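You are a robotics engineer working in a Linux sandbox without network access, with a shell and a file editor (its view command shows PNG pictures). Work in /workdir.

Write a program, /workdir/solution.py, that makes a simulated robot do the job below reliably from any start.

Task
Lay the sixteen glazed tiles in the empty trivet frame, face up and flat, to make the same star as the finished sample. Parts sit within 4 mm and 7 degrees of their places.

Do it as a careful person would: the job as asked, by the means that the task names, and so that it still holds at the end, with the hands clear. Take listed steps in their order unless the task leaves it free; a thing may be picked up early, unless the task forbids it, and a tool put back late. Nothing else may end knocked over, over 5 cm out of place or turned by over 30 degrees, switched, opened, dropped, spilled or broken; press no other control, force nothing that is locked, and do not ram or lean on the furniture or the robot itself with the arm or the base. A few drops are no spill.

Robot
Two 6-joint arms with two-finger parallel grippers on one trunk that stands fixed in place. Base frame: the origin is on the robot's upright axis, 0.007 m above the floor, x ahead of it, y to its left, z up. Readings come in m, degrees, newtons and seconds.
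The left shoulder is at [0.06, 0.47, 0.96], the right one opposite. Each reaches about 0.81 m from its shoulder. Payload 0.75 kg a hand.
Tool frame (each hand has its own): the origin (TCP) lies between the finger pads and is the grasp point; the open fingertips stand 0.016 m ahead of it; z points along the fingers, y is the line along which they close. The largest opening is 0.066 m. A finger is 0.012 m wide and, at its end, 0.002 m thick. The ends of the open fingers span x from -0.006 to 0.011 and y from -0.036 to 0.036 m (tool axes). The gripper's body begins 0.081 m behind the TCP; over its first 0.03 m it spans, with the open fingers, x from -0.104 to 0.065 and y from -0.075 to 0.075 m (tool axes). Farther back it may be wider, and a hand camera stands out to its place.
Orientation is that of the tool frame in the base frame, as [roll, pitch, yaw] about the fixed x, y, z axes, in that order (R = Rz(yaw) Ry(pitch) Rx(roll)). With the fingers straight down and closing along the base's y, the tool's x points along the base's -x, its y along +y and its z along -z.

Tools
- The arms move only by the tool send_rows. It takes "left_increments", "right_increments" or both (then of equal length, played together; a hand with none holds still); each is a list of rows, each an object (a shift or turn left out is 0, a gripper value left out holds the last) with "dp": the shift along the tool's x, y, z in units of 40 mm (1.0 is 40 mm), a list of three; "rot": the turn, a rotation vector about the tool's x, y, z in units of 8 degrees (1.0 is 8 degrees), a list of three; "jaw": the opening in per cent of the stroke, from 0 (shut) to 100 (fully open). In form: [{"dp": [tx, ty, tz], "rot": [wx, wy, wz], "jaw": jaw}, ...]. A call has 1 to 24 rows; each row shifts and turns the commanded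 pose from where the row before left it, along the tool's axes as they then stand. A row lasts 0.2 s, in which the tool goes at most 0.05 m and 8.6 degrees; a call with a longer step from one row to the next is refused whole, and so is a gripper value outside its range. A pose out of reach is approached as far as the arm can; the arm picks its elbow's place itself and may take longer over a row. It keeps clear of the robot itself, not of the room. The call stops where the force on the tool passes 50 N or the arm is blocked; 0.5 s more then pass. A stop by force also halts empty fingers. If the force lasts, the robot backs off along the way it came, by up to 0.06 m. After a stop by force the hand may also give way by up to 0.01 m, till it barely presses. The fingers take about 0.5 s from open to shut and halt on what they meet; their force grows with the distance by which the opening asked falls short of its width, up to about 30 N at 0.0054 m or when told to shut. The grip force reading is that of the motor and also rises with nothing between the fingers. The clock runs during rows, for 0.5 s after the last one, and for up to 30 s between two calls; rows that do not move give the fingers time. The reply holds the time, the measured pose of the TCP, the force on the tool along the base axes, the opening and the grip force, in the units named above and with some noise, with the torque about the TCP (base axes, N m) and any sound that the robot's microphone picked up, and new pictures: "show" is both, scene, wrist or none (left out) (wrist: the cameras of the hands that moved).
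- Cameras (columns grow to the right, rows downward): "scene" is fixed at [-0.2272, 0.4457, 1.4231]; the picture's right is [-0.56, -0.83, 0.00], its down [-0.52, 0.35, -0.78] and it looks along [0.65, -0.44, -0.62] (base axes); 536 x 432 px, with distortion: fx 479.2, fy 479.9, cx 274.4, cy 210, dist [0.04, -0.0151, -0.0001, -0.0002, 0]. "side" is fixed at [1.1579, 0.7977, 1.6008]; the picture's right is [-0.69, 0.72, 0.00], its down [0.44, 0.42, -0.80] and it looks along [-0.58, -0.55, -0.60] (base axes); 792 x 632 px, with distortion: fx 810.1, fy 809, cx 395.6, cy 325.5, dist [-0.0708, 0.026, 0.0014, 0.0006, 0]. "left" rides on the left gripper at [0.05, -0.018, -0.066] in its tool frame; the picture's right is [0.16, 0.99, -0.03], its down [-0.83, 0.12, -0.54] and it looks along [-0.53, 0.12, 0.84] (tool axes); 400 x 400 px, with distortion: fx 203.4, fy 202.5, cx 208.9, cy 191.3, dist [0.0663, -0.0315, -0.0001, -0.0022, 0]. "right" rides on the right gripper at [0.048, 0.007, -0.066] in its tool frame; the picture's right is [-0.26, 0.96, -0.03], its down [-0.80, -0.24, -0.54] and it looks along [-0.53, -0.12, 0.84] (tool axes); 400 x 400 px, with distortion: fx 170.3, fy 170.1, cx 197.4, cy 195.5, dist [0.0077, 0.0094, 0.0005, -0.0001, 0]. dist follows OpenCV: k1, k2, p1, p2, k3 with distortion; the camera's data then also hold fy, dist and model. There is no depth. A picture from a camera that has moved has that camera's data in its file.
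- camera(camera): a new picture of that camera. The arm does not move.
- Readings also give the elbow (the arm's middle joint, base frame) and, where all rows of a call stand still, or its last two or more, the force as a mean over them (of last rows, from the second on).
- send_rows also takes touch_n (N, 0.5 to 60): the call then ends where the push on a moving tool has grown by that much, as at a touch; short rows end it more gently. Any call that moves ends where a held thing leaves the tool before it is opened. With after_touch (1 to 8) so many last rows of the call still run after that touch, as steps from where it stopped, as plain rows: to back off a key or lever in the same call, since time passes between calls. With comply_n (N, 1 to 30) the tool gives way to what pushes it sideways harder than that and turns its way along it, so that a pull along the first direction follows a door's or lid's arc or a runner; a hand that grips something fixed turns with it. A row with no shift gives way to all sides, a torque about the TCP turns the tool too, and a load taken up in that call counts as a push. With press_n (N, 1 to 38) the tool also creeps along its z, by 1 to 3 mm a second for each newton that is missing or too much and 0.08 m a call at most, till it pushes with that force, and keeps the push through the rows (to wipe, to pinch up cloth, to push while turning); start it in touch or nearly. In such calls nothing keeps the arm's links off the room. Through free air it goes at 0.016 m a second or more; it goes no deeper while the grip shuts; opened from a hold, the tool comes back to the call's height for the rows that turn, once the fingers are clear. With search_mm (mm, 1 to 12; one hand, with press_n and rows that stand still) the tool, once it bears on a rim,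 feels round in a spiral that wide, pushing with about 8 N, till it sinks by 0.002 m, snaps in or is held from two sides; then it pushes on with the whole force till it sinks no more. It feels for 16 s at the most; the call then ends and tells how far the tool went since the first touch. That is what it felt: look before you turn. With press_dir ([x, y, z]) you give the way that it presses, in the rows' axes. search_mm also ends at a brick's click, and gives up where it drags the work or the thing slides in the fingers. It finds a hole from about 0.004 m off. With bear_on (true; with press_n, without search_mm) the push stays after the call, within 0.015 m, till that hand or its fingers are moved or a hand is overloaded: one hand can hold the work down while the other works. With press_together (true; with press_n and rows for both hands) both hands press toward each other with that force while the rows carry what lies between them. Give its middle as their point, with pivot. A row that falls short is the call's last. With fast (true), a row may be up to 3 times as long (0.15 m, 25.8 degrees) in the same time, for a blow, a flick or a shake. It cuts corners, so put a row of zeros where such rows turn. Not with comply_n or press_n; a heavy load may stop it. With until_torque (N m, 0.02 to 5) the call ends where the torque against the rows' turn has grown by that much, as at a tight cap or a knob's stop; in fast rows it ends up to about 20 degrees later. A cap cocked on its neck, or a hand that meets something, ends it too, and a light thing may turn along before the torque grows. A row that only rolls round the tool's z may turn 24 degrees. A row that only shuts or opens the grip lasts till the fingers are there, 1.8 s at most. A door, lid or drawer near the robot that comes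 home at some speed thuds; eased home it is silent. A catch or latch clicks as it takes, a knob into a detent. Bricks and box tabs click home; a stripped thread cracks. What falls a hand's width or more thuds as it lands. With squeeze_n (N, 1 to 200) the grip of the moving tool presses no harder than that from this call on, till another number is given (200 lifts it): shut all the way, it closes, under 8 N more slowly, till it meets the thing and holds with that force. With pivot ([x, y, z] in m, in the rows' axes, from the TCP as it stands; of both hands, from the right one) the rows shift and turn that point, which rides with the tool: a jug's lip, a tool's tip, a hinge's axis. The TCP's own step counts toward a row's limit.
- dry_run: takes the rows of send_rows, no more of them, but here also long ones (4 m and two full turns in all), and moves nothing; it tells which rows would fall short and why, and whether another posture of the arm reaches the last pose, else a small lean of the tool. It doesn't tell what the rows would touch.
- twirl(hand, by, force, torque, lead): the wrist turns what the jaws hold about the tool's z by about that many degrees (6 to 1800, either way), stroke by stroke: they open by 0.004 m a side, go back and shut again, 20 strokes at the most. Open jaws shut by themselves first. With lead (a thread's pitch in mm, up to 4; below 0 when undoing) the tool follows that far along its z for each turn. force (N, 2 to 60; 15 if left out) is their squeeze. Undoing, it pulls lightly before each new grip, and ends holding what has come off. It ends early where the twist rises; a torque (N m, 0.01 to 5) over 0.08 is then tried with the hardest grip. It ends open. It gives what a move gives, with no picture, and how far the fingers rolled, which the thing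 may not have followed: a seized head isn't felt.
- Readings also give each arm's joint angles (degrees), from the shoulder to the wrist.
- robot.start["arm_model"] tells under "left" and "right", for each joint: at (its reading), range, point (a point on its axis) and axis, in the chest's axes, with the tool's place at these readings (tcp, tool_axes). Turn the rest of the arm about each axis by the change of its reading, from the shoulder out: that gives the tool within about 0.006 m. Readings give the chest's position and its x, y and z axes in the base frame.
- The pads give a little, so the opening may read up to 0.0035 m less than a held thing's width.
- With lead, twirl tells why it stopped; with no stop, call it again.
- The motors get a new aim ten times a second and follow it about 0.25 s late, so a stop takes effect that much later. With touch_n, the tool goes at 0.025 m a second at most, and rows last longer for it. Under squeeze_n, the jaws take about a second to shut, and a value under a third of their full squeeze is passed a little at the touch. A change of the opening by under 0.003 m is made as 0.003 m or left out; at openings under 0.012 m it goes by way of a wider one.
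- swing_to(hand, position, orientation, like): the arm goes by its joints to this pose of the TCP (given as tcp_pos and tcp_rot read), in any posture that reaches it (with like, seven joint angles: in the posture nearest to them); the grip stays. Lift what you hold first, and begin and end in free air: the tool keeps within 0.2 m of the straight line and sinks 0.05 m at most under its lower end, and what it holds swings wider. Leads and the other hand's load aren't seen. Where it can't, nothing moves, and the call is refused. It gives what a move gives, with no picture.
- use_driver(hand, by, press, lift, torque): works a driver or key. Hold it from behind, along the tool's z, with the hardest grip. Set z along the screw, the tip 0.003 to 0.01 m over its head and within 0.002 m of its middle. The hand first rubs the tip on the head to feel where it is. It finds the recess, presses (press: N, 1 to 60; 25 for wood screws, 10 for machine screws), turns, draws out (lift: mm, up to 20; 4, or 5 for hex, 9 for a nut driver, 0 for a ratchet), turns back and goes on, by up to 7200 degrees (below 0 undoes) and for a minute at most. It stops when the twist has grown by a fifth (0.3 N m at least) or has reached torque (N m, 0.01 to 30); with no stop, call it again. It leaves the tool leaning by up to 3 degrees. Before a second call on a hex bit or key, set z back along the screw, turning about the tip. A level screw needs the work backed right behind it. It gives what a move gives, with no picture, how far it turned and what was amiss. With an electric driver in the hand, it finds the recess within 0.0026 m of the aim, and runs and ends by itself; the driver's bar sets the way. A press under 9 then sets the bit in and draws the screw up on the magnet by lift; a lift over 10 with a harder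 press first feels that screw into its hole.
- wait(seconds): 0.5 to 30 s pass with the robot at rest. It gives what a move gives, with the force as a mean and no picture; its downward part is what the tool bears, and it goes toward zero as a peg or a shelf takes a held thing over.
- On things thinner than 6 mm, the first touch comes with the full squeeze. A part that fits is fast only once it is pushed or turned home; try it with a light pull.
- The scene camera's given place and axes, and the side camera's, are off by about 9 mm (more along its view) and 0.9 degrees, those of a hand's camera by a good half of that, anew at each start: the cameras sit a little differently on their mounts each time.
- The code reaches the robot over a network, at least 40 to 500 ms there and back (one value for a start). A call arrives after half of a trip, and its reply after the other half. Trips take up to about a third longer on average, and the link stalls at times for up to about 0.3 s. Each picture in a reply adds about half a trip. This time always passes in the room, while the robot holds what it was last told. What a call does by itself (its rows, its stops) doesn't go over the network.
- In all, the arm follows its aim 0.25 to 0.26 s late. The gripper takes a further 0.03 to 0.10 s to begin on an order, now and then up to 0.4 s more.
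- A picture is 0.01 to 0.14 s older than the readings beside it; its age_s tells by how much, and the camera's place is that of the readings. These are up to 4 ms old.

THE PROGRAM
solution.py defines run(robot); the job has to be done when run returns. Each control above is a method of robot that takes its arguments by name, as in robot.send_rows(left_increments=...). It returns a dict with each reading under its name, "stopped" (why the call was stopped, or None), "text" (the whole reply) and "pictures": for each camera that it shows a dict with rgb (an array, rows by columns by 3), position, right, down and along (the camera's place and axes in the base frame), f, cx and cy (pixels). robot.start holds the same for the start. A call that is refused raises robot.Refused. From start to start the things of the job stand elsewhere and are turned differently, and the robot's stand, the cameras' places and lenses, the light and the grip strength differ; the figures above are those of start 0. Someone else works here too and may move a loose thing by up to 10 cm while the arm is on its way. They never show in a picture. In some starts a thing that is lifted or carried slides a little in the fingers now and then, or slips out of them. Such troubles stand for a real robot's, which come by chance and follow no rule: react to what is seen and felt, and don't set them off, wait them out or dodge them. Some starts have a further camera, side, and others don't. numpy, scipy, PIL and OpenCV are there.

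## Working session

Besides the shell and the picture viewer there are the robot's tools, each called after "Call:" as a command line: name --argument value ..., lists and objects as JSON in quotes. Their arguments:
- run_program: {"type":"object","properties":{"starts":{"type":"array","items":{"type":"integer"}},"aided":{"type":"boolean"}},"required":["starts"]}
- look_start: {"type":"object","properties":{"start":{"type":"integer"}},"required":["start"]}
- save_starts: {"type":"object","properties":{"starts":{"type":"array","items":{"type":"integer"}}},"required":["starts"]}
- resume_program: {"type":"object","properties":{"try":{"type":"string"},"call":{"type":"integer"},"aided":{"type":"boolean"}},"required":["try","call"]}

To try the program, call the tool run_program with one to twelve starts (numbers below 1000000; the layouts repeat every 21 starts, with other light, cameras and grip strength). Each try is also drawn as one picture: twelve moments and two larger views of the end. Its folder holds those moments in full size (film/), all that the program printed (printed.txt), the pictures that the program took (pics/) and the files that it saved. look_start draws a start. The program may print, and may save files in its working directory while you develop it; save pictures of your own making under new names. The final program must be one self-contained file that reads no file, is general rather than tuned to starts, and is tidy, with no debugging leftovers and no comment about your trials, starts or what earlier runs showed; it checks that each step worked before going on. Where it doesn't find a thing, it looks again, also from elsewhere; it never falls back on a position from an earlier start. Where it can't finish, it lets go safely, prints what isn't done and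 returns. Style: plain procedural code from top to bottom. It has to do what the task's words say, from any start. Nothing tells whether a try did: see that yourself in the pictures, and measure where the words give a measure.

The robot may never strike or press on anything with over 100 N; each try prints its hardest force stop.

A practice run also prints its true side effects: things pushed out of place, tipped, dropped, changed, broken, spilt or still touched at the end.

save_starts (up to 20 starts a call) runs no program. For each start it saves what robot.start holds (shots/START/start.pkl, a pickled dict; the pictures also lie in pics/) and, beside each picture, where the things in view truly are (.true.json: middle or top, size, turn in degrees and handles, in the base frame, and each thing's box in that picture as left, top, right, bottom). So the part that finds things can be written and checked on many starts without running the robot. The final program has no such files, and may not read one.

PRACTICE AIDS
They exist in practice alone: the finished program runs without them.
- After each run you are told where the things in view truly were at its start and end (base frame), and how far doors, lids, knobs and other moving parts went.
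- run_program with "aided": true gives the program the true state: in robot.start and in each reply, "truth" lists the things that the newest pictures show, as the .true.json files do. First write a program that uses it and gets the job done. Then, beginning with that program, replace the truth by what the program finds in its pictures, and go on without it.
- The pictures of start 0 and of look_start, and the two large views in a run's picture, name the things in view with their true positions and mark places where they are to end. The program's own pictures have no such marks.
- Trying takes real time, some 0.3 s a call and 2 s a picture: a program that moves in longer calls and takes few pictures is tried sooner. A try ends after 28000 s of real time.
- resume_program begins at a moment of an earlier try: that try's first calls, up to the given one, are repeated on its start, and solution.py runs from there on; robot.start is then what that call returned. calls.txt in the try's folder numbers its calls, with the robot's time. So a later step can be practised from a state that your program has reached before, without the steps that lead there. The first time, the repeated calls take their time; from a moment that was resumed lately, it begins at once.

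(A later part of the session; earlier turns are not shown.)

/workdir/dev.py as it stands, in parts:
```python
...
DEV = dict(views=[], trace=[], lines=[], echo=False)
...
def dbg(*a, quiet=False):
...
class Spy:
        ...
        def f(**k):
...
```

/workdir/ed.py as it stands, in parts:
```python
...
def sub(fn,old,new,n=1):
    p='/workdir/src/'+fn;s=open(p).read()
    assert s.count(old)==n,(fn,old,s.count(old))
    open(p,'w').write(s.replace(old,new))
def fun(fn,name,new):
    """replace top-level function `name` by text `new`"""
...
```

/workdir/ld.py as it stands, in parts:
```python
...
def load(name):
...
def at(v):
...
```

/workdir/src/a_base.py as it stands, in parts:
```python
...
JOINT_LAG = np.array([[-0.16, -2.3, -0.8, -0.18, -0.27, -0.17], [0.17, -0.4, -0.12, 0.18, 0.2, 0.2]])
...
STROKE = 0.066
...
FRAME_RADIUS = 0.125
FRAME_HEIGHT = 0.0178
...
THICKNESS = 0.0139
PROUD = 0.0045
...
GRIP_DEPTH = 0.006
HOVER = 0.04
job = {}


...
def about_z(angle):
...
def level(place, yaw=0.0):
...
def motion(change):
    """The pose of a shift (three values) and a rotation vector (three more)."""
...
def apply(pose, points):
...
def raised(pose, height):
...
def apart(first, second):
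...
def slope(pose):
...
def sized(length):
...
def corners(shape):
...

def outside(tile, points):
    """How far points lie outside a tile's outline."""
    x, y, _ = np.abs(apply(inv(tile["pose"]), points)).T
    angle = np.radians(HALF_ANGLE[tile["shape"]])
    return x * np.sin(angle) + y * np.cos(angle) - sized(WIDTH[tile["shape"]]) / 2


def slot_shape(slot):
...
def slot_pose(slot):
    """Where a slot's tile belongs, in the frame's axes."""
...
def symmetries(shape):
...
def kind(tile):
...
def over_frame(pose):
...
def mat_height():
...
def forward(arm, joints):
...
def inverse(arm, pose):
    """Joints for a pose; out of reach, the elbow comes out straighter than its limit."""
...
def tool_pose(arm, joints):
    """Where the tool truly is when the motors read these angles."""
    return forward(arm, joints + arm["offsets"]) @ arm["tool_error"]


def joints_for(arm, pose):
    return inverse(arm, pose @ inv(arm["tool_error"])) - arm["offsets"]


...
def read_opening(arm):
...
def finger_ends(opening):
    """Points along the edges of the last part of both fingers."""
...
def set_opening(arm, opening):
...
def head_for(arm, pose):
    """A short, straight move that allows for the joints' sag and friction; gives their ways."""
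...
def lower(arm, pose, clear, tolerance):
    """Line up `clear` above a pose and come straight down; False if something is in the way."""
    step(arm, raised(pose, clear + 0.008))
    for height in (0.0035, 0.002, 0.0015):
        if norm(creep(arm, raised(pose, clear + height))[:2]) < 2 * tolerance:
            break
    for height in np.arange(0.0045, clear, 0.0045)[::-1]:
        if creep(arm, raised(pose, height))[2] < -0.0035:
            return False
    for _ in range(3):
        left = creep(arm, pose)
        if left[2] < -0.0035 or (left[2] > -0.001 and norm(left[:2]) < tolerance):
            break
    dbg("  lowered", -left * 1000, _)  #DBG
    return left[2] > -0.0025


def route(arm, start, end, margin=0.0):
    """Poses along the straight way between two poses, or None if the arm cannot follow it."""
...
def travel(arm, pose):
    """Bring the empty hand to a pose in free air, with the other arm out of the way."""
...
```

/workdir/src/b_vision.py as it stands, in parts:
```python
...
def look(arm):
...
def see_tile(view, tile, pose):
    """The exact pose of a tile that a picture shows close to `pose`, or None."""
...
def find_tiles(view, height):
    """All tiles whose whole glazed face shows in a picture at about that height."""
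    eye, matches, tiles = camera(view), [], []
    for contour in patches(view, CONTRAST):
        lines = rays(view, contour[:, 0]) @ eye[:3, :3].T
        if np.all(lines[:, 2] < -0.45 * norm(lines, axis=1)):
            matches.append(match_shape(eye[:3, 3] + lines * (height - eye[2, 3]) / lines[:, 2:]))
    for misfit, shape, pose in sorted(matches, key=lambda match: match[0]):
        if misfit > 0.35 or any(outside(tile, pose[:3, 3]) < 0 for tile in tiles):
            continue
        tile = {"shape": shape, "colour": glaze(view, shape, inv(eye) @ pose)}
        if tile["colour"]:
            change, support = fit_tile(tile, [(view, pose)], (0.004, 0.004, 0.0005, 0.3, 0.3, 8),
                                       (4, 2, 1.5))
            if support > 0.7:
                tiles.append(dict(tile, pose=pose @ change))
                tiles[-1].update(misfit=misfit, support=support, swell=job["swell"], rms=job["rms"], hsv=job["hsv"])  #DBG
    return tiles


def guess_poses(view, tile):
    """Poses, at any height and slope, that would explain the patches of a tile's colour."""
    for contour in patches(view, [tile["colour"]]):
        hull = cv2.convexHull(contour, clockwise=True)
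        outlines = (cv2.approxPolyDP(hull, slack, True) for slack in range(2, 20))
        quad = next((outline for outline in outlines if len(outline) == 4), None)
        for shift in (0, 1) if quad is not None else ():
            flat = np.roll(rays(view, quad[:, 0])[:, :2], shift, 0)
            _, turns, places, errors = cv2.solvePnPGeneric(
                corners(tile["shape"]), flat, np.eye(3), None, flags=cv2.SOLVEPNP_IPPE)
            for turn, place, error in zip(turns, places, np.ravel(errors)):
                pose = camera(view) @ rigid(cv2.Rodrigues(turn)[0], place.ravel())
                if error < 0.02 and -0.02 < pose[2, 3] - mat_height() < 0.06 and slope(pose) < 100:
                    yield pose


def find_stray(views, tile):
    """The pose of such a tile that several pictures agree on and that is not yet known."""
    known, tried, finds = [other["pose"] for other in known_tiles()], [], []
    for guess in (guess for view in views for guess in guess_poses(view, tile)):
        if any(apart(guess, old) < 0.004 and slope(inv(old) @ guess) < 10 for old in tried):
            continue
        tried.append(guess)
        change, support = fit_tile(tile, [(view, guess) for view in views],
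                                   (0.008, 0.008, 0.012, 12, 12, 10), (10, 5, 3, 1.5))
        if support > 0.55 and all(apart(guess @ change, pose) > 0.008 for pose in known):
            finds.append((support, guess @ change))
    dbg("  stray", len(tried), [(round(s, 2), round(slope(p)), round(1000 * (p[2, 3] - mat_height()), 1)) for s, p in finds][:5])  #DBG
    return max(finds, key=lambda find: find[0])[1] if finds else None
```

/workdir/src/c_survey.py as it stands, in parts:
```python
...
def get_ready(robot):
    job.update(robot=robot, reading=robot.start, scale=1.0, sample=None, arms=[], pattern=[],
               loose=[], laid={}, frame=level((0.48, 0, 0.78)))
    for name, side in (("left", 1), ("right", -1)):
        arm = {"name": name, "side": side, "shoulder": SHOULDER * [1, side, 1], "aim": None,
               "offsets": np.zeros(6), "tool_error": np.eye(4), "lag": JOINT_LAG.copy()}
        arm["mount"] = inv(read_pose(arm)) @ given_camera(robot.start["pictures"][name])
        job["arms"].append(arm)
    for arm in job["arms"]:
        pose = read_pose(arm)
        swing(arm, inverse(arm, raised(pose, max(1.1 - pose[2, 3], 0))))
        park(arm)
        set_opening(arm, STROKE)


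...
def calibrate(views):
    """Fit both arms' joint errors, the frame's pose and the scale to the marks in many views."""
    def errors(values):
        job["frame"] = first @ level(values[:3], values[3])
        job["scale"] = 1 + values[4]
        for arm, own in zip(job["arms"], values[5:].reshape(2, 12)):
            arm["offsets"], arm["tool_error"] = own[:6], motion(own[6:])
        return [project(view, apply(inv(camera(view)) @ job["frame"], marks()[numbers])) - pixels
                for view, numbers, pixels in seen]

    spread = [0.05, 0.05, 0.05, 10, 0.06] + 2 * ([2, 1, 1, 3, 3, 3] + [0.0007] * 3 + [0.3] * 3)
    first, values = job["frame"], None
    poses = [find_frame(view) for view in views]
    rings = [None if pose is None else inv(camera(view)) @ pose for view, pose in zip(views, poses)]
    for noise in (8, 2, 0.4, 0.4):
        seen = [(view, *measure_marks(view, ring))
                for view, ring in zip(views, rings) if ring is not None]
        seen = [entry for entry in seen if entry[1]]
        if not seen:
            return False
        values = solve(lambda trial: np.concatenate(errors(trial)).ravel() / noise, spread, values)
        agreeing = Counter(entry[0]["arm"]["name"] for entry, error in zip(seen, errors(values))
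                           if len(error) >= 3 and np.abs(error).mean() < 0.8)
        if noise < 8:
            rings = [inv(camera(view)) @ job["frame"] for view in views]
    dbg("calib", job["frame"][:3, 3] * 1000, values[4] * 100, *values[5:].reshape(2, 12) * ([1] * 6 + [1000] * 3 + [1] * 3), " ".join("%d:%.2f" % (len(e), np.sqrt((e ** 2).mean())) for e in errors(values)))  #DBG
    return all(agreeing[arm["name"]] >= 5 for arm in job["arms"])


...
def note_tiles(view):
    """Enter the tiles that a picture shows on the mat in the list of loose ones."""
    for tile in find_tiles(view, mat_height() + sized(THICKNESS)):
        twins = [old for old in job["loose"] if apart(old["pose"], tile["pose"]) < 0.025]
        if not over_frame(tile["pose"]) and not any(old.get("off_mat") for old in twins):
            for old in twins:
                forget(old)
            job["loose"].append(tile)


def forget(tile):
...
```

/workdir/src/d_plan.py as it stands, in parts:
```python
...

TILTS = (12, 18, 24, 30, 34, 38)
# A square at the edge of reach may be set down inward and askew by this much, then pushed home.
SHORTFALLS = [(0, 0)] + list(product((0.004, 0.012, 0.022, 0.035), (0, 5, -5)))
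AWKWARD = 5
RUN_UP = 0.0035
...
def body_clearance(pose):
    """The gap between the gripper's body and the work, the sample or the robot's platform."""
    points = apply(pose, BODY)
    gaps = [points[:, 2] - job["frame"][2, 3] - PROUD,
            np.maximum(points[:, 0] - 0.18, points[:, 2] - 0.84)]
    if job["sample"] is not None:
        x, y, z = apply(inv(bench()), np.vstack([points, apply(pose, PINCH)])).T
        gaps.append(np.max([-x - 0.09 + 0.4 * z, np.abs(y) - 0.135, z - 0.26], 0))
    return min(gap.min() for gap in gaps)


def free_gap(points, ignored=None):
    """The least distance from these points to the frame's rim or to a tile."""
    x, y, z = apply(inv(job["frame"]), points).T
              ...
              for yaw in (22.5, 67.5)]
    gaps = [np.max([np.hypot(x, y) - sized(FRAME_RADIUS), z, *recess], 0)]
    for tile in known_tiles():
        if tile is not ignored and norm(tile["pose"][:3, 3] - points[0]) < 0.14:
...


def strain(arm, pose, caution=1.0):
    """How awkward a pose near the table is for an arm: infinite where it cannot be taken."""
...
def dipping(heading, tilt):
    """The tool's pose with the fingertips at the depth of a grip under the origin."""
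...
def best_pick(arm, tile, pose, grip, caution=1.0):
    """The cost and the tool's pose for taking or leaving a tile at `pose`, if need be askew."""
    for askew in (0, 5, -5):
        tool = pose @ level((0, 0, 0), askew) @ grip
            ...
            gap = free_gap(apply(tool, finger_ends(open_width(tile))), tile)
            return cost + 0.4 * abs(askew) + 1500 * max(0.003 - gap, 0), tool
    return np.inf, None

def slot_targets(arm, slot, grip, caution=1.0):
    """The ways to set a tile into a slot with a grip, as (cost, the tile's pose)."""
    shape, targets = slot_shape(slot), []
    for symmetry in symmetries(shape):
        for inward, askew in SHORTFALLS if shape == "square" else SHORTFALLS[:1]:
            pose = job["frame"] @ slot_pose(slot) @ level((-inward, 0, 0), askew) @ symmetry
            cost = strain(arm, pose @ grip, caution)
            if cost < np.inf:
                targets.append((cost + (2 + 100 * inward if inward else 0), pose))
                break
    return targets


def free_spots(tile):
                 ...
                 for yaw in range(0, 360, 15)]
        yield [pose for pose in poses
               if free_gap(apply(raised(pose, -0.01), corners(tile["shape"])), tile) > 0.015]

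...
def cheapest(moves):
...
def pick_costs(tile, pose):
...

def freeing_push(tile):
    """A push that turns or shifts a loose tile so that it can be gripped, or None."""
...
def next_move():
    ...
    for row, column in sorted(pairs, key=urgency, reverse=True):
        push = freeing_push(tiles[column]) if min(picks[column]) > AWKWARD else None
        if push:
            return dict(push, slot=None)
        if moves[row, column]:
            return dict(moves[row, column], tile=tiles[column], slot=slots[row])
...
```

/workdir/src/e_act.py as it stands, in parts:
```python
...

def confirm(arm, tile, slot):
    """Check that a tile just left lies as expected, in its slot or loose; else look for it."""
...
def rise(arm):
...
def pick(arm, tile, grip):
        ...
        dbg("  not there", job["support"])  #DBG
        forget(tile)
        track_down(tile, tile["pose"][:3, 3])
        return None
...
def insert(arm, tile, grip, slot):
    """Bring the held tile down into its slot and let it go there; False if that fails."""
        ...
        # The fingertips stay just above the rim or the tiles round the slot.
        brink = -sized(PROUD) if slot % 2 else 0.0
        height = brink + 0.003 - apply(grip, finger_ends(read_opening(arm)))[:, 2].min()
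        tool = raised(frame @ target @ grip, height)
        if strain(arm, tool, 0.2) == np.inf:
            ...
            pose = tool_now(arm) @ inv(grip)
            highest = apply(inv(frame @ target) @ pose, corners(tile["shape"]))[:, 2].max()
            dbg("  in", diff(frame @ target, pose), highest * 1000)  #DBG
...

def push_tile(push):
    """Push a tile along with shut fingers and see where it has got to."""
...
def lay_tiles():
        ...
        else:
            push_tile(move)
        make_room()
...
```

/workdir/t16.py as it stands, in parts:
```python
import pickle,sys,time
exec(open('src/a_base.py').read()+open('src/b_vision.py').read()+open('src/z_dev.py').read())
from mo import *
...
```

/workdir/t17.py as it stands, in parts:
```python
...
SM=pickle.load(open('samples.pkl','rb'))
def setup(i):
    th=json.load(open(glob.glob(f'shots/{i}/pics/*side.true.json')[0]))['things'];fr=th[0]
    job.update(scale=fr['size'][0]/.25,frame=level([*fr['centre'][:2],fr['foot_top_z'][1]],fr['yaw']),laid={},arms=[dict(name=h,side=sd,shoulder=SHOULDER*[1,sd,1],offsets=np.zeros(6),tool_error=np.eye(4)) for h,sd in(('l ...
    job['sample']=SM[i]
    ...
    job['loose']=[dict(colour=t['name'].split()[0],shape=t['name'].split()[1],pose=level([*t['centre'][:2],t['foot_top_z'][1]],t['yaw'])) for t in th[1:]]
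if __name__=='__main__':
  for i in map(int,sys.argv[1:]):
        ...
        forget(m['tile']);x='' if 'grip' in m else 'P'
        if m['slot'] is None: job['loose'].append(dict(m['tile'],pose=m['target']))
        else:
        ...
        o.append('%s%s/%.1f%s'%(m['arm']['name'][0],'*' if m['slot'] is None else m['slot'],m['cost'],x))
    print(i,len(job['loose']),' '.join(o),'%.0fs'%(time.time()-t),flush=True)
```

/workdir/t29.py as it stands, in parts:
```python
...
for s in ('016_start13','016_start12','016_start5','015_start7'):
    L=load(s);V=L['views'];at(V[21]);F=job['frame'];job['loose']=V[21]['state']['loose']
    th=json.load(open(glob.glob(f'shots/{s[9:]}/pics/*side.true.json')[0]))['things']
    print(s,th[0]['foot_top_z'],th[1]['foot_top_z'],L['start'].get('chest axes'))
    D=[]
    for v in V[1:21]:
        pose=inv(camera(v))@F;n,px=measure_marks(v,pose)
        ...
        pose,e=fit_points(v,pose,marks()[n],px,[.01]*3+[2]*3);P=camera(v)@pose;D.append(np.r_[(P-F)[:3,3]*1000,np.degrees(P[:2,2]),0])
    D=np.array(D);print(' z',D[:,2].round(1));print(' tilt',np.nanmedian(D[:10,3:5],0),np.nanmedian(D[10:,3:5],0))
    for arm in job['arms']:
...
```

```bash
cd /workdir && cat > /tmp/e.py <<'E'
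from ed import *
A='a_base.py';B='b_vision.py';C='c_survey.py';D='d_plan.py';E='e_act.py'
sub(A,'return forward(arm, joints + arm["offsets"])','return arm["base_error"] @ forward(arm, joints + arm["offsets"])')
sub(A,'return inverse(arm, pose @ inv','return inverse(arm, inv(arm["base_error"]) @ pose @ inv')
sub(C,'''"offsets": np.zeros(6), "tool_error": np.eye(4), "lag": JOINT_LAG.copy()}''','''"offsets": np.zeros(6), "base_error": np.eye(4), "tool_error": np.eye(4),
               "lag": JOINT_LAG.copy()}''')
sub(C,'''zip(job["arms"], values[5:].reshape(2, 12)):
            arm["offsets"], arm["tool_error"] = own[:6], motion(own[6:])
''','''zip(job["arms"], values[5:].reshape(2, 3, 6)):
            arm["base_error"] = level(arm["shoulder"]) @ motion(own[0]) @ level(-arm["shoulder"])
            arm["offsets"], arm["tool_error"] = own[1], motion(own[2])
''')
sub(C,'''    spread = [0.05, 0.05, 0.05, 10, 0.06] + 2 * ([2, 1, 1, 3, 3, 3] + [0.0007] * 3 + [0.3] * 3)
''','''    own_spread = [0.002] * 3 + [0.4] * 3 + [2, 1, 1, 3, 3, 3] + [0.0007] * 3 + [0.3] * 3
    spread = [0.05, 0.05, 0.05, 10, 0.06] + 2 * own_spread
''')
sub(C,'*values[5:].reshape(2, 12) * ([1] * 6','*values[5:].reshape(2, 18) * ([1000] * 3 + [1] * 9')
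sub(C,'''        if not over_frame(tile["pose"]) and not any(old.get("off_mat") for old in twins):''','''        if (sized(FRAME_RADIUS) < apart(tile["pose"], job["frame"]) < WORK_RADIUS
                and not any(old.get("off_mat") for old in twins)):''')
sub(A,'HOVER = 0.04\n','HOVER = 0.04\nWORK_RADIUS = 0.45\n')
sub(B,'            if support > 0.7:','            if support > 0.8:')
sub(B,'''                if error < 0.02 and -0.02 < pose[2, 3] - mat_height() < 0.06 and slope(pose) < 100:''','''                if (error < 0.02 and -0.02 < pose[2, 3] - mat_height() < 0.06 and slope(pose) < 100
                        and apart(pose, job["frame"]) < WORK_RADIUS):''')
sub(B,'[(round(s, 2), round(slope(p)), round(1000 * (p[2, 3] - mat_height()), 1)) for s, p in finds][:5]','*[np.r_[s, slope(p), p[:2, 3] * 100, 1000 * (p[2, 3] - mat_height())] for s, p in sorted(finds, key=lambda f: -f[0])][:3]')
sub(A,'''        if left[2] < -0.0035 or (left[2] > -0.001 and norm(left[:2]) < tolerance):''','''        if not -0.0035 < left[2] < 0.0004 or (left[2] > -0.001 and norm(left[:2]) < tolerance):''')
sub(A,'def outside(tile, points):','''def girth(shape):
    """Points all round the lower part of a tile's sides."""
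    ends = corners(shape) - [0, 0, 0.01]
    return np.vstack(np.linspace(ends, np.roll(ends, 1, 0), 5))


def outside(tile, points):''')
sub(D,'TILTS = (12, 18, 24, 30, 34, 38)','TILTS = (12, 18, 24, 30, 34, 38, 42)')
sub(D,'''# A square at the edge of reach may be set down inward and askew by this much, then pushed home.
SHORTFALLS = [(0, 0)] + list(product((0.004, 0.012, 0.022, 0.035), (0, 5, -5)))
''','''# At the edge of reach a diamond may be let go rolled a little, and a square may be set down
# inward and askew, to be pushed home afterwards.  Each entry is a cost and a motion.
SHORTFALLS = {
    "diamond": [(abs(roll) / 2, motion([0, 0, 0, roll, 0, 0])) for roll in (0, 3, -3, 6, -6)],
    "square": [(0, np.eye(4))] + [(2 + 100 * inward, level((-inward, 0, 0), askew)) for
                                  inward, askew in product((0.004, 0.012, 0.022, 0.035), (0, 6, -6))]}
''')
sub(D,'''    gaps = [points[:, 2] - job["frame"][2, 3] - PROUD,
''','''    inside = norm(points[:, :2] - job["frame"][:2, 3], axis=1) < sized(FRAME_RADIUS) + 0.015
    gaps = [points[:, 2] - mat_height() - sized(np.where(inside, FRAME_HEIGHT + PROUD, THICKNESS)),
''')
fun(D,'slot_targets','''
def slot_targets(arm, slot, grip, caution=1.0):
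    """The ways to set a tile into a slot with a grip, as (cost, the tile's pose)."""
    shape, targets = slot_shape(slot), []
    for symmetry in symmetries(shape):
        for extra, shortfall in SHORTFALLS[shape][:1 if slot % 2 and hemmed_in(slot) else None]:
            pose = job["frame"] @ slot_pose(slot) @ shortfall @ symmetry
            cost = extra + strain(arm, raised(pose @ grip, 0.003), caution)
            if cost < np.inf:
                targets.append((cost, pose))
                break
    return targets
''')
sub(D,'def slot_targets(','''def hemmed_in(slot):
    return any((slot + turn) % 16 in job["laid"] for turn in (1, -1))


def slot_targets(''')
sub(D,'for askew in (0, 5, -5):','for askew in (0, 6, -6):');sub(D,'0.4 * abs(askew)','0.5 * abs(askew)')
sub(D,'''        yield [pose for pose in poses
               if free_gap(apply(raised(pose, -0.01), corners(tile["shape"])), tile) > 0.015]''','''        yield [pose for pose in poses if free_gap(apply(pose, girth(tile["shape"])), tile) > 0.015]''')
sub(D,'''    gaps = [np.max([np.hypot(x, y) - sized(FRAME_RADIUS), z, *recess], 0)]''','''    gaps = [np.max([np.hypot(x, y) - sized(FRAME_RADIUS), z, *recess], 0)]''')
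sub(D,'AWKWARD = 5','AWKWARD = 3')
fun(D,'freeing_push','''
def best_drag(tile):
    """A way to draw a loose tile along by its top to where it is easy to grip, or None."""
    presses = [(arm, level(tile["pose"][:3, 3] + [0, 0, GRIP_DEPTH]) @ dipping(heading, tilt))
               for arm, heading, tilt in product(job["arms"], range(0, 360, 6), TILTS + (45,))]
    presses = sorted(presses, key=lambda press: strain(*press))[:12]
    drags = []
    for length in (0.02, 0.04, 0.06, 0.085, 0.11):
        for shift in (about_z(heading)[:, 0] * length for heading in range(0, 360, 20)):
            poses = [level(share * shift) @ tile["pose"] for share in (0.25, 0.5, 0.75, 1)]
            if min(free_gap(apply(pose, girth(tile["shape"])), tile) for pose in poses) < -0.001:
                continue
            cost = min(pick_costs(tile, poses[-1]))
            for arm, start in presses if cost < AWKWARD / 2 else []:
                end = level(shift) @ start
                effort = strain(arm, start) + strain(arm, end)
                if effort < np.inf and route(arm, start, end):
                    drags.append({"cost": cost + effort, "arm": arm, "start": start, "end": end,
                                  "tile": tile, "target": poses[-1]})
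        if drags:
            break
    return cheapest(drags)
''')
sub(D,'''        push = freeing_push(tiles[column]) if min(picks[column]) > AWKWARD else None
        if push:
            return dict(push, slot=None)
''','''        if min(picks[column]) > AWKWARD and job["drags"] < 12:
            drag = best_drag(tiles[column])
            if drag:
                return drag
''')
sub(C,'loose=[], laid={},','loose=[], laid={}, drags=0,')
sub(E,'''brink = -sized(PROUD) if slot % 2 else 0.0
        height = brink + 0.003 - apply(grip, finger_ends(read_opening(arm)))[:, 2].min()
''','''brink = 0.0 if hemmed_in(slot) or slot % 2 == 0 else -sized(PROUD)
        tips = apply(inv(slot_pose(slot)) @ target @ grip, finger_ends(read_opening(arm)))
        height = brink + 0.0033 - tips[:, 2].min()
''')
sub(E,'apply(inv(frame @ target) @ pose, corners','apply(inv(frame @ slot_pose(slot)) @ pose, corners')
sub(E,'def push_tile(push):','''def drag_tile(drag):
    """Draw a loose tile along with the fingertips pressed lightly on its top."""
    arm, tile, start, end = (drag[key] for key in ("arm", "tile", "start", "end"))
    dbg("DRAG", arm["name"], kind(tile), drag["cost"], "tilt", 180 - slope(start), (end - start)[:3, 3] * 1000)  #DBG
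    job["drags"] += 1
    travel(arm, raised(start, HOVER))
    set_opening(arm, STROKE)
    pose = see_tile(look(arm), tile, tile["pose"])
    forget(tile)
    if pose is not None:
        correction = level((pose - tile["pose"])[:3, 3])
        set_opening(arm, 0)
        lower(arm, raised(correction @ start, 0.002), 0, 0.002)
        for waypoint in np.linspace(start, end, 2 + int(apart(start, end) / 0.012)):
            head_for(arm, raised(correction @ waypoint, -0.004))
        tile["pose"] = correction @ drag["target"]
        rise(arm)
        set_opening(arm, STROKE)
    confirm(arm, tile, None)


def push_tile(push):''')
sub(E,'''    forget(tile)
    confirm(arm, tile, slot)''','''    confirm(arm, tile, slot)''')
sub(E,'''            push_tile(move)''','''            drag_tile(move)''')
E
python3 - <<'E'
import sys;sys.path.insert(0,'/workdir');exec(open('/tmp/e.py').read())
s=open('t17.py').read()
s=s.replace("m['slot'] is None","m.get('slot') is None").replace("laid={},","laid={},drags=0,").replace("def setup(i):","def setup(i):\n    seed=i;i%=21")
s=s.replace("if __name__","""    if seed>20:
        r=np.random.default_rng(seed)
        for a in job['arms']: a['offsets']=r.normal(size=6)*[1.2,.3,.5,2.8,2,2.2];a['base_error']=level(r.normal(size=3)*[.003,.003,.005])
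    else:
        for a in job['arms']: a['base_error']=np.eye(4)
if __name__""")
s=s.replace("print(i,len(job['loose']),' '.join(o)","print(i,len(job['loose']),' '.join(x for x in o if '*' in x or '(' in x or '!' in x or float(x.split('/')[1][:3])>2)")
open('t17.py','w').write(s)
s=open('t29.py').read()
s=s.replace("L=load(s);V=L['views'];at(V[21]);F=job['frame'];job['loose']=V[21]['state']['loose']","""L=load(s);V=L['views'];at(V[21])
    for a in job['arms']: a.update(base_error=np.eye(4),offsets=np.zeros(6),tool_error=np.eye(4))
    DEV['echo']=True;job['scale']=1;calibrate(V[1:21]);F=job['frame'];job['loose']=[]
    for v in V[1:21]: note_tiles(v)
    print(len(job['loose']))""").replace(";print(' z',D[:,2].round(1))","")
open('t29.py','w').write(s)
E
./mk.sh; export OMP_NUM_THREADS=1 OPENBLAS_NUM_THREADS=1; (python3 t29.py | cut -c1-330 > /tmp/o0 2>&1; timeout 400 python3 t17.py 2 5 6 8 12 13 4 9 15 > /tmp/o1 2>&1) & timeout 560 python3 t17.py 11 32 53 74 95 26 33 34 25 37 58 > /tmp/o2 2>&1; wait; cat /tmp/o0 /tmp/o1 /tmp/o2
```

```text
1534 solution.py
[-1|0] calib [473.19 -60.41 762.29] -1.15 [-0.07  0.01  0.46  0.32 -0.46 -0.02  0.41  0.33  0.11 -2.12  0.36  0.74 -0.71  0.05 -0.26  0.12 -0.04 -0.01] [ 0.07 -0.01 -0.46  0.08  0.08 -0.03 -0.78  0.01 -0.34  3.13 -0.02 -0.18 -1.07  0.08 -0.59  0.04  0.03 -0.  ] 8:0.09 6:0.13 7:0.09 7:0.09 6:0.11 5:0.19 6:0.12 5:0.08 4:0.10 2:0.2
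16
016_start13 [0.744, 0.762] [0.744, 0.758] [[1.0, 0.0, 0.0], [0.0, 1.0, 0.0], [0.0, 0.0, 1.0]]
 tilt [0.06 0.03] [-0.01  0.05]
  left 12 plane mm/dm [-0.07 -0.25  0.1 ]
  right 8 plane mm/dm [-0.04 -0.3  -0.65]
[-1|0] calib [549.16 -34.06 775.73] -1.11 [ 0.11  2.36  0.19 -0.24  0.11  0.06 -1.57 -0.1  -0.35  4.32 -0.16  2.67 -0.89 -0.08  0.11 -0.22 -0.06 -0.03] [-0.11 -2.36 -0.19  0.03  0.04  0.01  0.26  0.31 -0.76  0.13 -1.49  1.83 -0.69  0.02 -0.12  0.   -0.3   0.02] 8:0.09 6:0.12 7:0.09 7:0.17 6:0.09 5:0.11 6:0.08 6:0.15 7:0.16 3:0.0
16
016_start12 [0.757, 0.775] [0.757, 0.771] [[1.0, -0.0002, 0.0], [0.0002, 1.0, 0.0], [0.0, 0.0, 1.0]]
 tilt [-0.01 -0.02] [0.01 0.02]
  left 13 plane mm/dm [-0.18 -0.28  0.22]
  right 11 plane mm/dm [ 0.56 -0.32 -0.71]
[-1|0] calib [492.12 -57.02 761.89] 2.74 [ 0.11  2.07  0.06 -0.14  0.16  0.08 -2.05 -0.04 -0.46  3.58  2.67 -2.65 -0.01  0.15 -0.96  0.03 -0.13  0.03] [-0.11 -2.07 -0.06  0.01 -0.19 -0.01 -0.29  0.29 -0.47  3.35 -1.65 -1.32 -1.06  0.62 -0.03  0.13 -0.06 -0.01] 8:0.06 6:0.28 6:0.14 6:0.16 5:0.19 4:0.11 8:0.10 5:0.22 4:0.19 2:0.14
15
016_start5 [0.743, 0.761] [0.743, 0.757] [[1.0, -0.0002, 0.0], [0.0002, 1.0, 0.0], [0.0, 0.0, 1.0]]
 tilt [ 0.04 -0.15] [0.01 0.05]
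  left 12 plane mm/dm [ 0.19  0.24 -0.46]
  right 15 plane mm/dm [-0.09  0.01 -0.14]
[-1|0] calib [456.52   3.2  776.98] 5.62 [ 0.06  0.84  0.42 -0.04  0.05  0.03 -0.79  0.05 -0.07  1.07  1.65 -1.7  -0.48  0.03 -0.98  0.1  -0.    0.02] [-0.06 -0.84 -0.42  0.31  0.26  0.01  0.13 -0.01 -0.37  1.01 -0.25 -0.91 -0.7   0.36 -0.5  -0.13 -0.05 -0.01] 8:0.11 7:0.13 8:0.11 7:0.07 6:0.13 5:0.19 6:0.12 6:0.14 5:0.12 3:0.21
16
015_start7 [0.757, 0.776] [0.757, 0.772] [[1.0, -0.0001, 0.0], [0.0001, 1.0, 0.0], [0.0, 0.0, 1.0]]
 tilt [ 0.05 -0.05] [-0.01  0.07]
  left 11 plane mm/dm [ 0.13 -0.02 -0.67]
  right 9 plane mm/dm [-0.21 -0.11 -0.14]
2 0 l*/1.4P l*/2.4 17s
5 0 l*/1.5P l*/1.4 l8/2.4 l*/1.3P l*/3.6 r4/2.6 19s
6 0 l2/3.2 14s
8 0 r*/1.7P r*/1.6 r*/1.3 r*/0.9 r*/1.0P r*/4.3 24s
12 0 l5/4.2(4) l*/2.2P r1/0.5! l9/0.7! l*/2.2 l*/3.4 19s
13 0 l5/3.5(4) l*/2.0P l*/4.5 16s
4 0 l3/2.7(4) r15/2.8(4) r7/5.7(22) r*/1.1 l*/0.4P r*/4.7 20s
9 0 l*/1.6P 15s
15 0 l3/2.9(4) r*/1.8 r11/2.9(4) r*/1.7P r*/8.2 r12/3.0 r14/2.7 19s
11 0 r1/2.6 l5/0.5! r*/1.1P r13/0.9! l*/4.5 r4/3.2 18s
32 0 r1/2.6 l5/0.5! r*/1.4P r13/1.3! l*/4.1 r4/3.0 18s
53 0 l5/0.5! r*/1.5P r13/1.4! l*/4.4 r4/3.0 18s
74 0 l5/0.5! r*/1.0P r13/1.0! l*/4.5 r4/3.1 18s
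95 0 l5/0.5! r*/0.9P r13/0.8! l*/4.4 r4/2.9 18s
26 0 l*/1.7P l*/1.6 l13/2.9 l*/1.0P l*/4.2 l*/2.7P l*/1.8 21s
33 0 l5/5.4(4) l*/2.0P r1/0.5! l9/0.8! l*/2.3 l*/1.9P l*/2.2 20s
34 0 l5/3.6(4) l*/2.2P l*/4.5 17s
25 0 r3/2.9 r7/3.4 l*/0.4P r10/6.1 r*/1.1 16s
37 0 l15/3.4(4) l5/0.7! l7/0.4! r10/2.5 16s
58 0 l15/3.3(4) l5/0.6! l7/0.4! 16s
```

```bash
cd /workdir && ls && wc -l src/*.py && cat mk.sh && cat src/a_base.py
```

```text
Ts7.pkl
X.pkl
__pycache__
dev.py
ed.py
exp
geo.py
kin.pkl
ld.py
mk.sh
mo.py
mont.py
pics
runs
samples.pkl
shots
solution.py
src
start0
t1.py
t10.py
t11.py
t12.py
t13.py
t14.py
t15.py
t16.py
t17.py
t18.py
t19.py
t2.py
t20.py
t21.py
t22.py
t23.py
t24.py
t25.py
t26.py
t27.py
t28.py
t29.py
t3.py
t30.py
t4.py
t5.py
t6.py
t7.py
t8.py
t9.py
v
vis.py
xp.sh
  386 src/a_base.py
  361 src/b_vision.py
  155 src/c_survey.py
  271 src/d_plan.py
  324 src/e_act.py
   37 src/z_dev.py
 1534 total
#!/bin/bash
cd /workdir
if [ "$1" = final ]; then cat src/[a-y]_*.py | grep -v '#DBG' > solution.py; else cat src/[a-z]_*.py > solution.py; fi
cat src/[a-z]_*.py > dev.py
python3 -m py_compile solution.py && wc -l solution.py
"""Lay the sixteen glazed tiles in the trivet frame so that they repeat the sample's star.

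Lengths are in metres, angles in degrees, and poses are 4 x 4 matrices.  The pose of a tile or
of a frame sits in the middle of its top face, with x toward a corner (a diamond's sharp one).
The sixteen slots are numbered round the frame: even ones take diamonds, odd ones squares.
"""
from collections import Counter
from itertools import product

import cv2
import numpy as np
from numpy.linalg import inv, norm
from scipy.optimize import least_squares, linear_sum_assignment
from scipy.spatial.transform import Rotation

# The arms.  Joints: waist, shoulder, elbow, forearm roll, wrist pitch, wrist roll.
SHOULDER = np.array([0.06, 0.47, 0.96])
UPPER_ARM = np.array([0.0595, 0.0, 0.3])
FOREARM = 0.3
HAND = 0.1998
JOINT_LOW = np.array([-120.0, -100.0, 22.0, -174.8, 8.0, -174.8])
JOINT_HIGH = np.array([120.0, 69.8, 175.0, 174.8, 125.0, 174.8])
JOINT_MARGIN = np.array([3.0, 1.3, 5.0, 5.0, 4.0, 1.3])
PARKED = np.array([24.0, -11.0, 104.0, 0.0, 87.0, 0.0])
# First guess of how far a joint's aim must lie from its goal, going down and going up.
JOINT_LAG = np.array([[-0.16, -2.3, -0.8, -0.18, -0.27, -0.17], [0.17, -0.4, -0.12, 0.18, 0.2, 0.2]])

# The gripper, in tool axes: corners of a fingertip and how its edges run back toward the wrist.
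STROKE = 0.066
FINGER_TIP = np.array([[0.0091, 0.002, 0.016], [0.0091, 0.0, 0.016],
                       [-0.0007, 0.0, 0.016], [-0.0007, 0.002, 0.016]])
FINGER_RUN = np.array([[0.2, 0.436, -1.0], [0.2, 0.098, -1.0],
                       [-0.358, 0.098, -1.0], [-0.358, 0.436, -1.0]])
PINCH = np.array([0.0035, 0.0, 0.016])
BODY = np.array(list(product((-0.1, 0.0, 0.065), (-0.075, 0.0, 0.075), (-0.093, -0.2))))

# The trivet at nominal size; the cameras measure the scale that goes with these.
FRAME_RADIUS = 0.125
FRAME_HEIGHT = 0.0178
MARK_RADIUS = 0.0985
MARK_STAR = (0.0086, 0.0037)
PITCH = 0.0414
THICKNESS = 0.0139
PROUD = 0.0045
BEVEL = 0.0007
GLAZE_DEPTH = 0.002
FOOT_RADIUS = 0.026
WIDTH = {"square": 0.0405, "diamond": 0.0282}
HALF_ANGLE = {"square": 45.0, "diamond": 22.5}

# For each glaze: its hue, and the mix of red, green and blue in which it stands out despite glare.
HUE = {"red": 7, "yellow": 42, "green": 155, "blue": 232}
CONTRAST = {"red": (0.55, -0.55, 0.0), "yellow": (0.15, 0.45, -0.6), "green": (-0.8, 0.8, 0.0),
            "blue": (-0.25, -0.25, 0.5), "white": (0.0, 0.2, 0.2)}

GRIP_DEPTH = 0.006
HOVER = 0.04
WORK_RADIUS = 0.45
job = {}


class Stuck(Exception):
    """The job cannot go on."""


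# ---------------------------------------------------------------------------- geometry

def about_z(angle):
    c, s = np.cos(np.radians(angle)), np.sin(np.radians(angle))
    return np.array([[c, -s, 0], [s, c, 0], [0, 0, 1]])


def about_y(angle):
    c, s = np.cos(np.radians(angle)), np.sin(np.radians(angle))
    return np.array([[c, 0, s], [0, 1, 0], [-s, 0, c]])


def rigid(rotation, place):
    pose = np.eye(4)
    pose[:3, :3], pose[:3, 3] = rotation, place
    return pose


def level(place, yaw=0.0):
    return rigid(about_z(yaw), place)


def motion(change):
    """The pose of a shift (three values) and a rotation vector (three more)."""
    return rigid(cv2.Rodrigues(np.radians(change[3:6]))[0], change[:3])


def apply(pose, points):
    return points @ pose[:3, :3].T + pose[:3, 3]


def raised(pose, height):
    return level((0, 0, height)) @ pose


def apart(first, second):
    return norm((first - second)[:3, 3])


def bearing(vector):
    return np.degrees(np.arctan2(vector[1], vector[0]))


def slope(pose):
    return np.degrees(np.arccos(np.clip(pose[2, 2], -1, 1)))


def solve(misfit, spread, start=None):
    """Robust least squares; the unknowns are expected within about `spread` of zero."""
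    def residuals(values):
        return np.r_[np.arcsinh(misfit(values * spread)), values]
    spread = np.array(spread, float)
    first = np.zeros(len(spread)) if start is None else start / spread
    return least_squares(residuals, first, method="lm", ftol=1e-5).x * spread


def sized(length):
    return length * job["scale"]


def marks():
    """The eight white marks on a frame's rim."""
    angles = np.arange(8) * np.pi / 4
    return sized(MARK_RADIUS) * np.c_[np.cos(angles), np.sin(angles), np.zeros(8)]


def corners(shape):
    half, angle = sized(WIDTH[shape]) / 2, np.radians(HALF_ANGLE[shape])
    x, y = half / np.sin(angle), half / np.cos(angle)
    return np.array([[x, 0, 0], [0, y, 0], [-x, 0, 0], [0, -y, 0]])


def girth(shape):
    """Points all round the lower part of a tile's sides."""
    ends = corners(shape) - [0, 0, 0.01]
    return np.vstack(np.linspace(ends, np.roll(ends, 1, 0), 5))


def outside(tile, points):
    """How far points lie outside a tile's outline."""
    x, y, _ = np.abs(apply(inv(tile["pose"]), points)).T
    angle = np.radians(HALF_ANGLE[tile["shape"]])
    return x * np.sin(angle) + y * np.cos(angle) - sized(WIDTH[tile["shape"]]) / 2


def slot_shape(slot):
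    return "square" if slot % 2 else "diamond"


def slot_pose(slot):
    """Where a slot's tile belongs, in the frame's axes."""
    radius = PITCH * (1 + np.sqrt(0.5) if slot % 2 else np.cos(np.pi / 8))
    return level((0, 0, 0), 22.5 * slot) @ level(sized(np.array([radius, 0, PROUD])))


def symmetries(shape):
    return [level((0, 0, 0), yaw) for yaw in range(0, 360, 90 if shape == "square" else 180)]


def turned_like(shape, pose, model):
    """Of the poses in which a tile looks the same, the one nearest to `model`."""
    return min((pose @ symmetry for symmetry in symmetries(shape)),
               key=lambda option: norm(option - model))


def kind(tile):
    return tile["shape"], tile["colour"]


def slot_tile(slot):
    """The tile that a slot holds, or that it is to get."""
    return {"shape": slot_shape(slot), "colour": job["pattern"][slot],
            "pose": job["frame"] @ job["laid"].get(slot, slot_pose(slot))}


def open_slots():
    return [slot for slot in range(16) if slot not in job["laid"]]


def known_tiles():
    return job["loose"] + [slot_tile(slot) for slot in job["laid"]]


def over_frame(pose):
    return apart(pose, job["frame"]) < sized(FRAME_RADIUS)


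def mat_height():
    return job["frame"][2, 3] - sized(FRAME_HEIGHT)


# ---------------------------------------------------------------------------- the arms

def forward(arm, joints):
    upper = about_z(-arm["side"] * joints[0]) @ about_y(joints[1])
    fore = upper @ about_y(joints[2])
    tool = (fore @ about_z(-arm["side"] * joints[3]) @ about_y(joints[4])
            @ about_z(-arm["side"] * joints[5]))
    wrist = arm["shoulder"] + upper @ UPPER_ARM + FOREARM * fore[:, 2]
    return rigid(tool, wrist + HAND * tool[:, 2])


def inverse(arm, pose):
    """Joints for a pose; out of reach, the elbow comes out straighter than its limit."""
    wrist = pose[:3, 3] - HAND * pose[:3, 2] - arm["shoulder"]
    span, upper = norm(wrist), norm(UPPER_ARM)
    crook = bearing(UPPER_ARM[[2, 0]])
    cosines = [(upper ** 2 + span ** 2 - FOREARM ** 2) / (2 * upper * span),
               (span ** 2 - upper ** 2 - FOREARM ** 2) / (2 * upper * FOREARM), wrist[2] / span]
    lift, bend, lean = np.degrees(np.arccos(np.clip(cosines, -1, 1)))
    rest = (about_z(bearing(wrist)) @ about_y(lean - lift + bend)).T @ pose[:3, :3]
    return np.array([-arm["side"] * bearing(wrist), lean - lift - crook, bend + crook,
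                     -arm["side"] * bearing(rest[:, 2]), slope(rest),
                     -arm["side"] * bearing(rest[2] * [-1, 1, 0])])


def tool_pose(arm, joints):
    """Where the tool truly is when the motors read these angles."""
    return arm["base_error"] @ forward(arm, joints + arm["offsets"]) @ arm["tool_error"]


def joints_for(arm, pose):
    return inverse(arm, inv(arm["base_error"]) @ pose @ inv(arm["tool_error"])) - arm["offsets"]


def read_pose(arm):
    turn = Rotation.from_euler("xyz", job["reading"][arm["name"] + "_tcp_rot"], degrees=True)
    return rigid(turn.as_matrix(), job["reading"][arm["name"] + "_tcp_pos"])


def read_joints(arm):
    return inverse(arm, read_pose(arm))


def read_opening(arm):
    return job["reading"][arm["name"] + "_gripper_width"]


def tool_now(arm):
    return tool_pose(arm, read_joints(arm))


def within_limits(joints, margin=JOINT_MARGIN):
    return bool(np.all((joints > JOINT_LOW + margin) & (joints < JOINT_HIGH - margin)))


def leaning(heading, tilt):
    """The tool's axes with the fingers tilted toward `heading` and the camera on top."""
    return about_z(heading) @ about_y(180 - tilt) @ about_z(180)


def finger(side, opening, back):
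    """The corners of a finger's cross-section, `back` from its tip."""
    return (FINGER_TIP + back * FINGER_RUN + [0, opening / 2, 0]) * [1, side, 1]


def finger_ends(opening):
    """Points along the edges of the last part of both fingers."""
    return np.vstack([finger(side, opening, back)
                      for side, back in product((1, -1), np.linspace(0, 0.015, 16))])


def swing(arm, joints):
    joints = np.clip(joints, JOINT_LOW, JOINT_HIGH)
    pose = forward(arm, joints)
    turn = Rotation.from_matrix(pose[:3, :3]).as_euler("xyz", degrees=True)
    job["reading"] = job["robot"].swing_to(
        hand=arm["name"], position=pose[:3, 3].tolist(), orientation=turn.tolist(),
        like=np.insert(joints, 2, 0.0).tolist())
    arm["aim"] = joints
    if job["reading"]["stopped"]: dbg("STOPPED", job["reading"]["stopped"])  #DBG


def come_to_rest():
    job["reading"] = job["robot"].wait(seconds=0.5)


def set_opening(arm, opening):
    rows = [{"jaw": float(np.clip(100 * opening / STROKE, 0, 100))}, {"dp": [0, 0, 0]}]
    job["reading"] = job["robot"].send_rows(**{arm["name"] + "_increments": rows})


def park(arm):
    if not np.array_equal(arm["aim"], PARKED):
        swing(arm, PARKED)


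def lag(arm, joints, way):
    """How far the aim must lead for the soft joints to come to rest at `joints`."""
    lead = arm["lag"].mean(0) + way * (arm["lag"][1] - arm["lag"][0]) / 2
    upper, fore = np.radians([joints[1] + 11, joints[1] + joints[2]])
    lead[1] *= max(0.75 * np.sin(upper) + 0.4 * np.sin(fore), 0.2)
    return lead


def head_for(arm, pose):
    """A short, straight move that allows for the joints' sag and friction; gives their ways."""
    now, goal = read_joints(arm), joints_for(arm, pose)
    way = np.clip((goal - now) / 0.2, -1, 1)
    taut = now + lag(arm, now, 0.6 * way)
    if np.max((taut - arm["aim"]) * way) > 0.9:
        swing(arm, taut)
    swing(arm, goal + lag(arm, goal, way))
    return way


def step(arm, pose):
    """Move through free air, come to rest, and learn from where the joints have stopped."""
    way = head_for(arm, pose)
    come_to_rest()
    arm["bias"] = np.clip(joints_for(arm, pose) - read_joints(arm), -0.6, 0.6)
    trace("step", arm, way=way, miss=arm["bias"], aim=arm["aim"], err=(tool_now(arm) - pose)[:3, 3])  #DBG
    arm["lag"] += 0.08 * arm["bias"] * np.array([way == -1, way == 1])


def miss(arm, joints, pose):
    """The way from the fingertips at these joint angles to those of a pose."""
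    return apply(pose, PINCH) - apply(tool_pose(arm, joints), PINCH)


def creep(arm, pose):
    """A fine move of the fingertips, sideways or down; gives the way that is still left."""
    now, aim = read_joints(arm), forward(arm, arm["aim"])
    low, high = (lag(arm, now, way) + arm["bias"] for way in (-1, 1))
    goal = raised(pose, min(-miss(arm, now, pose)[2] - 0.0002, 0))
    for _ in range(80):
        joints = inverse(arm, aim)
        rest = np.clip(now, joints - high, joints - low)
        aim[:3, 3] += 0.5 * miss(arm, rest, goal)
    swing(arm, joints)
    come_to_rest()
    arm["bias"] = np.clip(arm["bias"] + 0.4 * (rest - read_joints(arm)), -0.6, 0.6)
    trace("creep", arm, now=now, goal=rest, way=0, miss=rest - read_joints(arm), aim=arm["aim"], err=-miss(arm, read_joints(arm), pose), rot=diff(pose, tool_now(arm))[3:])  #DBG
    return miss(arm, read_joints(arm), pose)


def lower(arm, pose, clear, tolerance):
    """Line up `clear` above a pose and come straight down; False if something is in the way."""
    step(arm, raised(pose, clear + 0.008))
    for height in (0.0035, 0.002, 0.0015):
        if norm(creep(arm, raised(pose, clear + height))[:2]) < 2 * tolerance:
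            break
    for height in np.arange(0.0045, clear, 0.0045)[::-1]:
        if creep(arm, raised(pose, height))[2] < -0.0035:
            return False
    for _ in range(3):
        left = creep(arm, pose)
        if not -0.0035 < left[2] < 0.0004 or (left[2] > -0.001 and norm(left[:2]) < tolerance):
            break
    dbg("  lowered", -left * 1000, _)  #DBG
    return left[2] > -0.0025


def route(arm, start, end, margin=0.0):
    """Poses along the straight way between two poses, or None if the arm cannot follow it."""
    turn = Rotation.from_matrix(end[:3, :3] @ start[:3, :3].T).as_rotvec()
    shift = end[:3, 3] - start[:3, 3]
    count = 1 + int(max(norm(shift) / 0.08, norm(turn) / 0.4))
    poses = [rigid(cv2.Rodrigues(share * turn)[0] @ start[:3, :3], start[:3, 3] + share * shift)
             for share in np.linspace(0, 1, count + 1)]
    joints = np.array([joints_for(arm, pose) for pose in poses])
    if within_limits(joints[1:], margin) and np.abs(np.diff(joints, axis=0)).max() < 45:
        return poses[1:]
    return None


def travel(arm, pose):
    """Bring the empty hand to a pose in free air, with the other arm out of the way."""
    for other in job["arms"]:
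        if other is not arm:
            park(other)
    poses = route(arm, tool_now(arm), pose)
    if poses is None:
        park(arm)
        poses = [raised(pose, 0.02), pose]
    for waypoint in poses:
        goal = joints_for(arm, waypoint)
        swing(arm, goal + lag(arm, goal, np.sign(goal - read_joints(arm))))
    come_to_rest()
```

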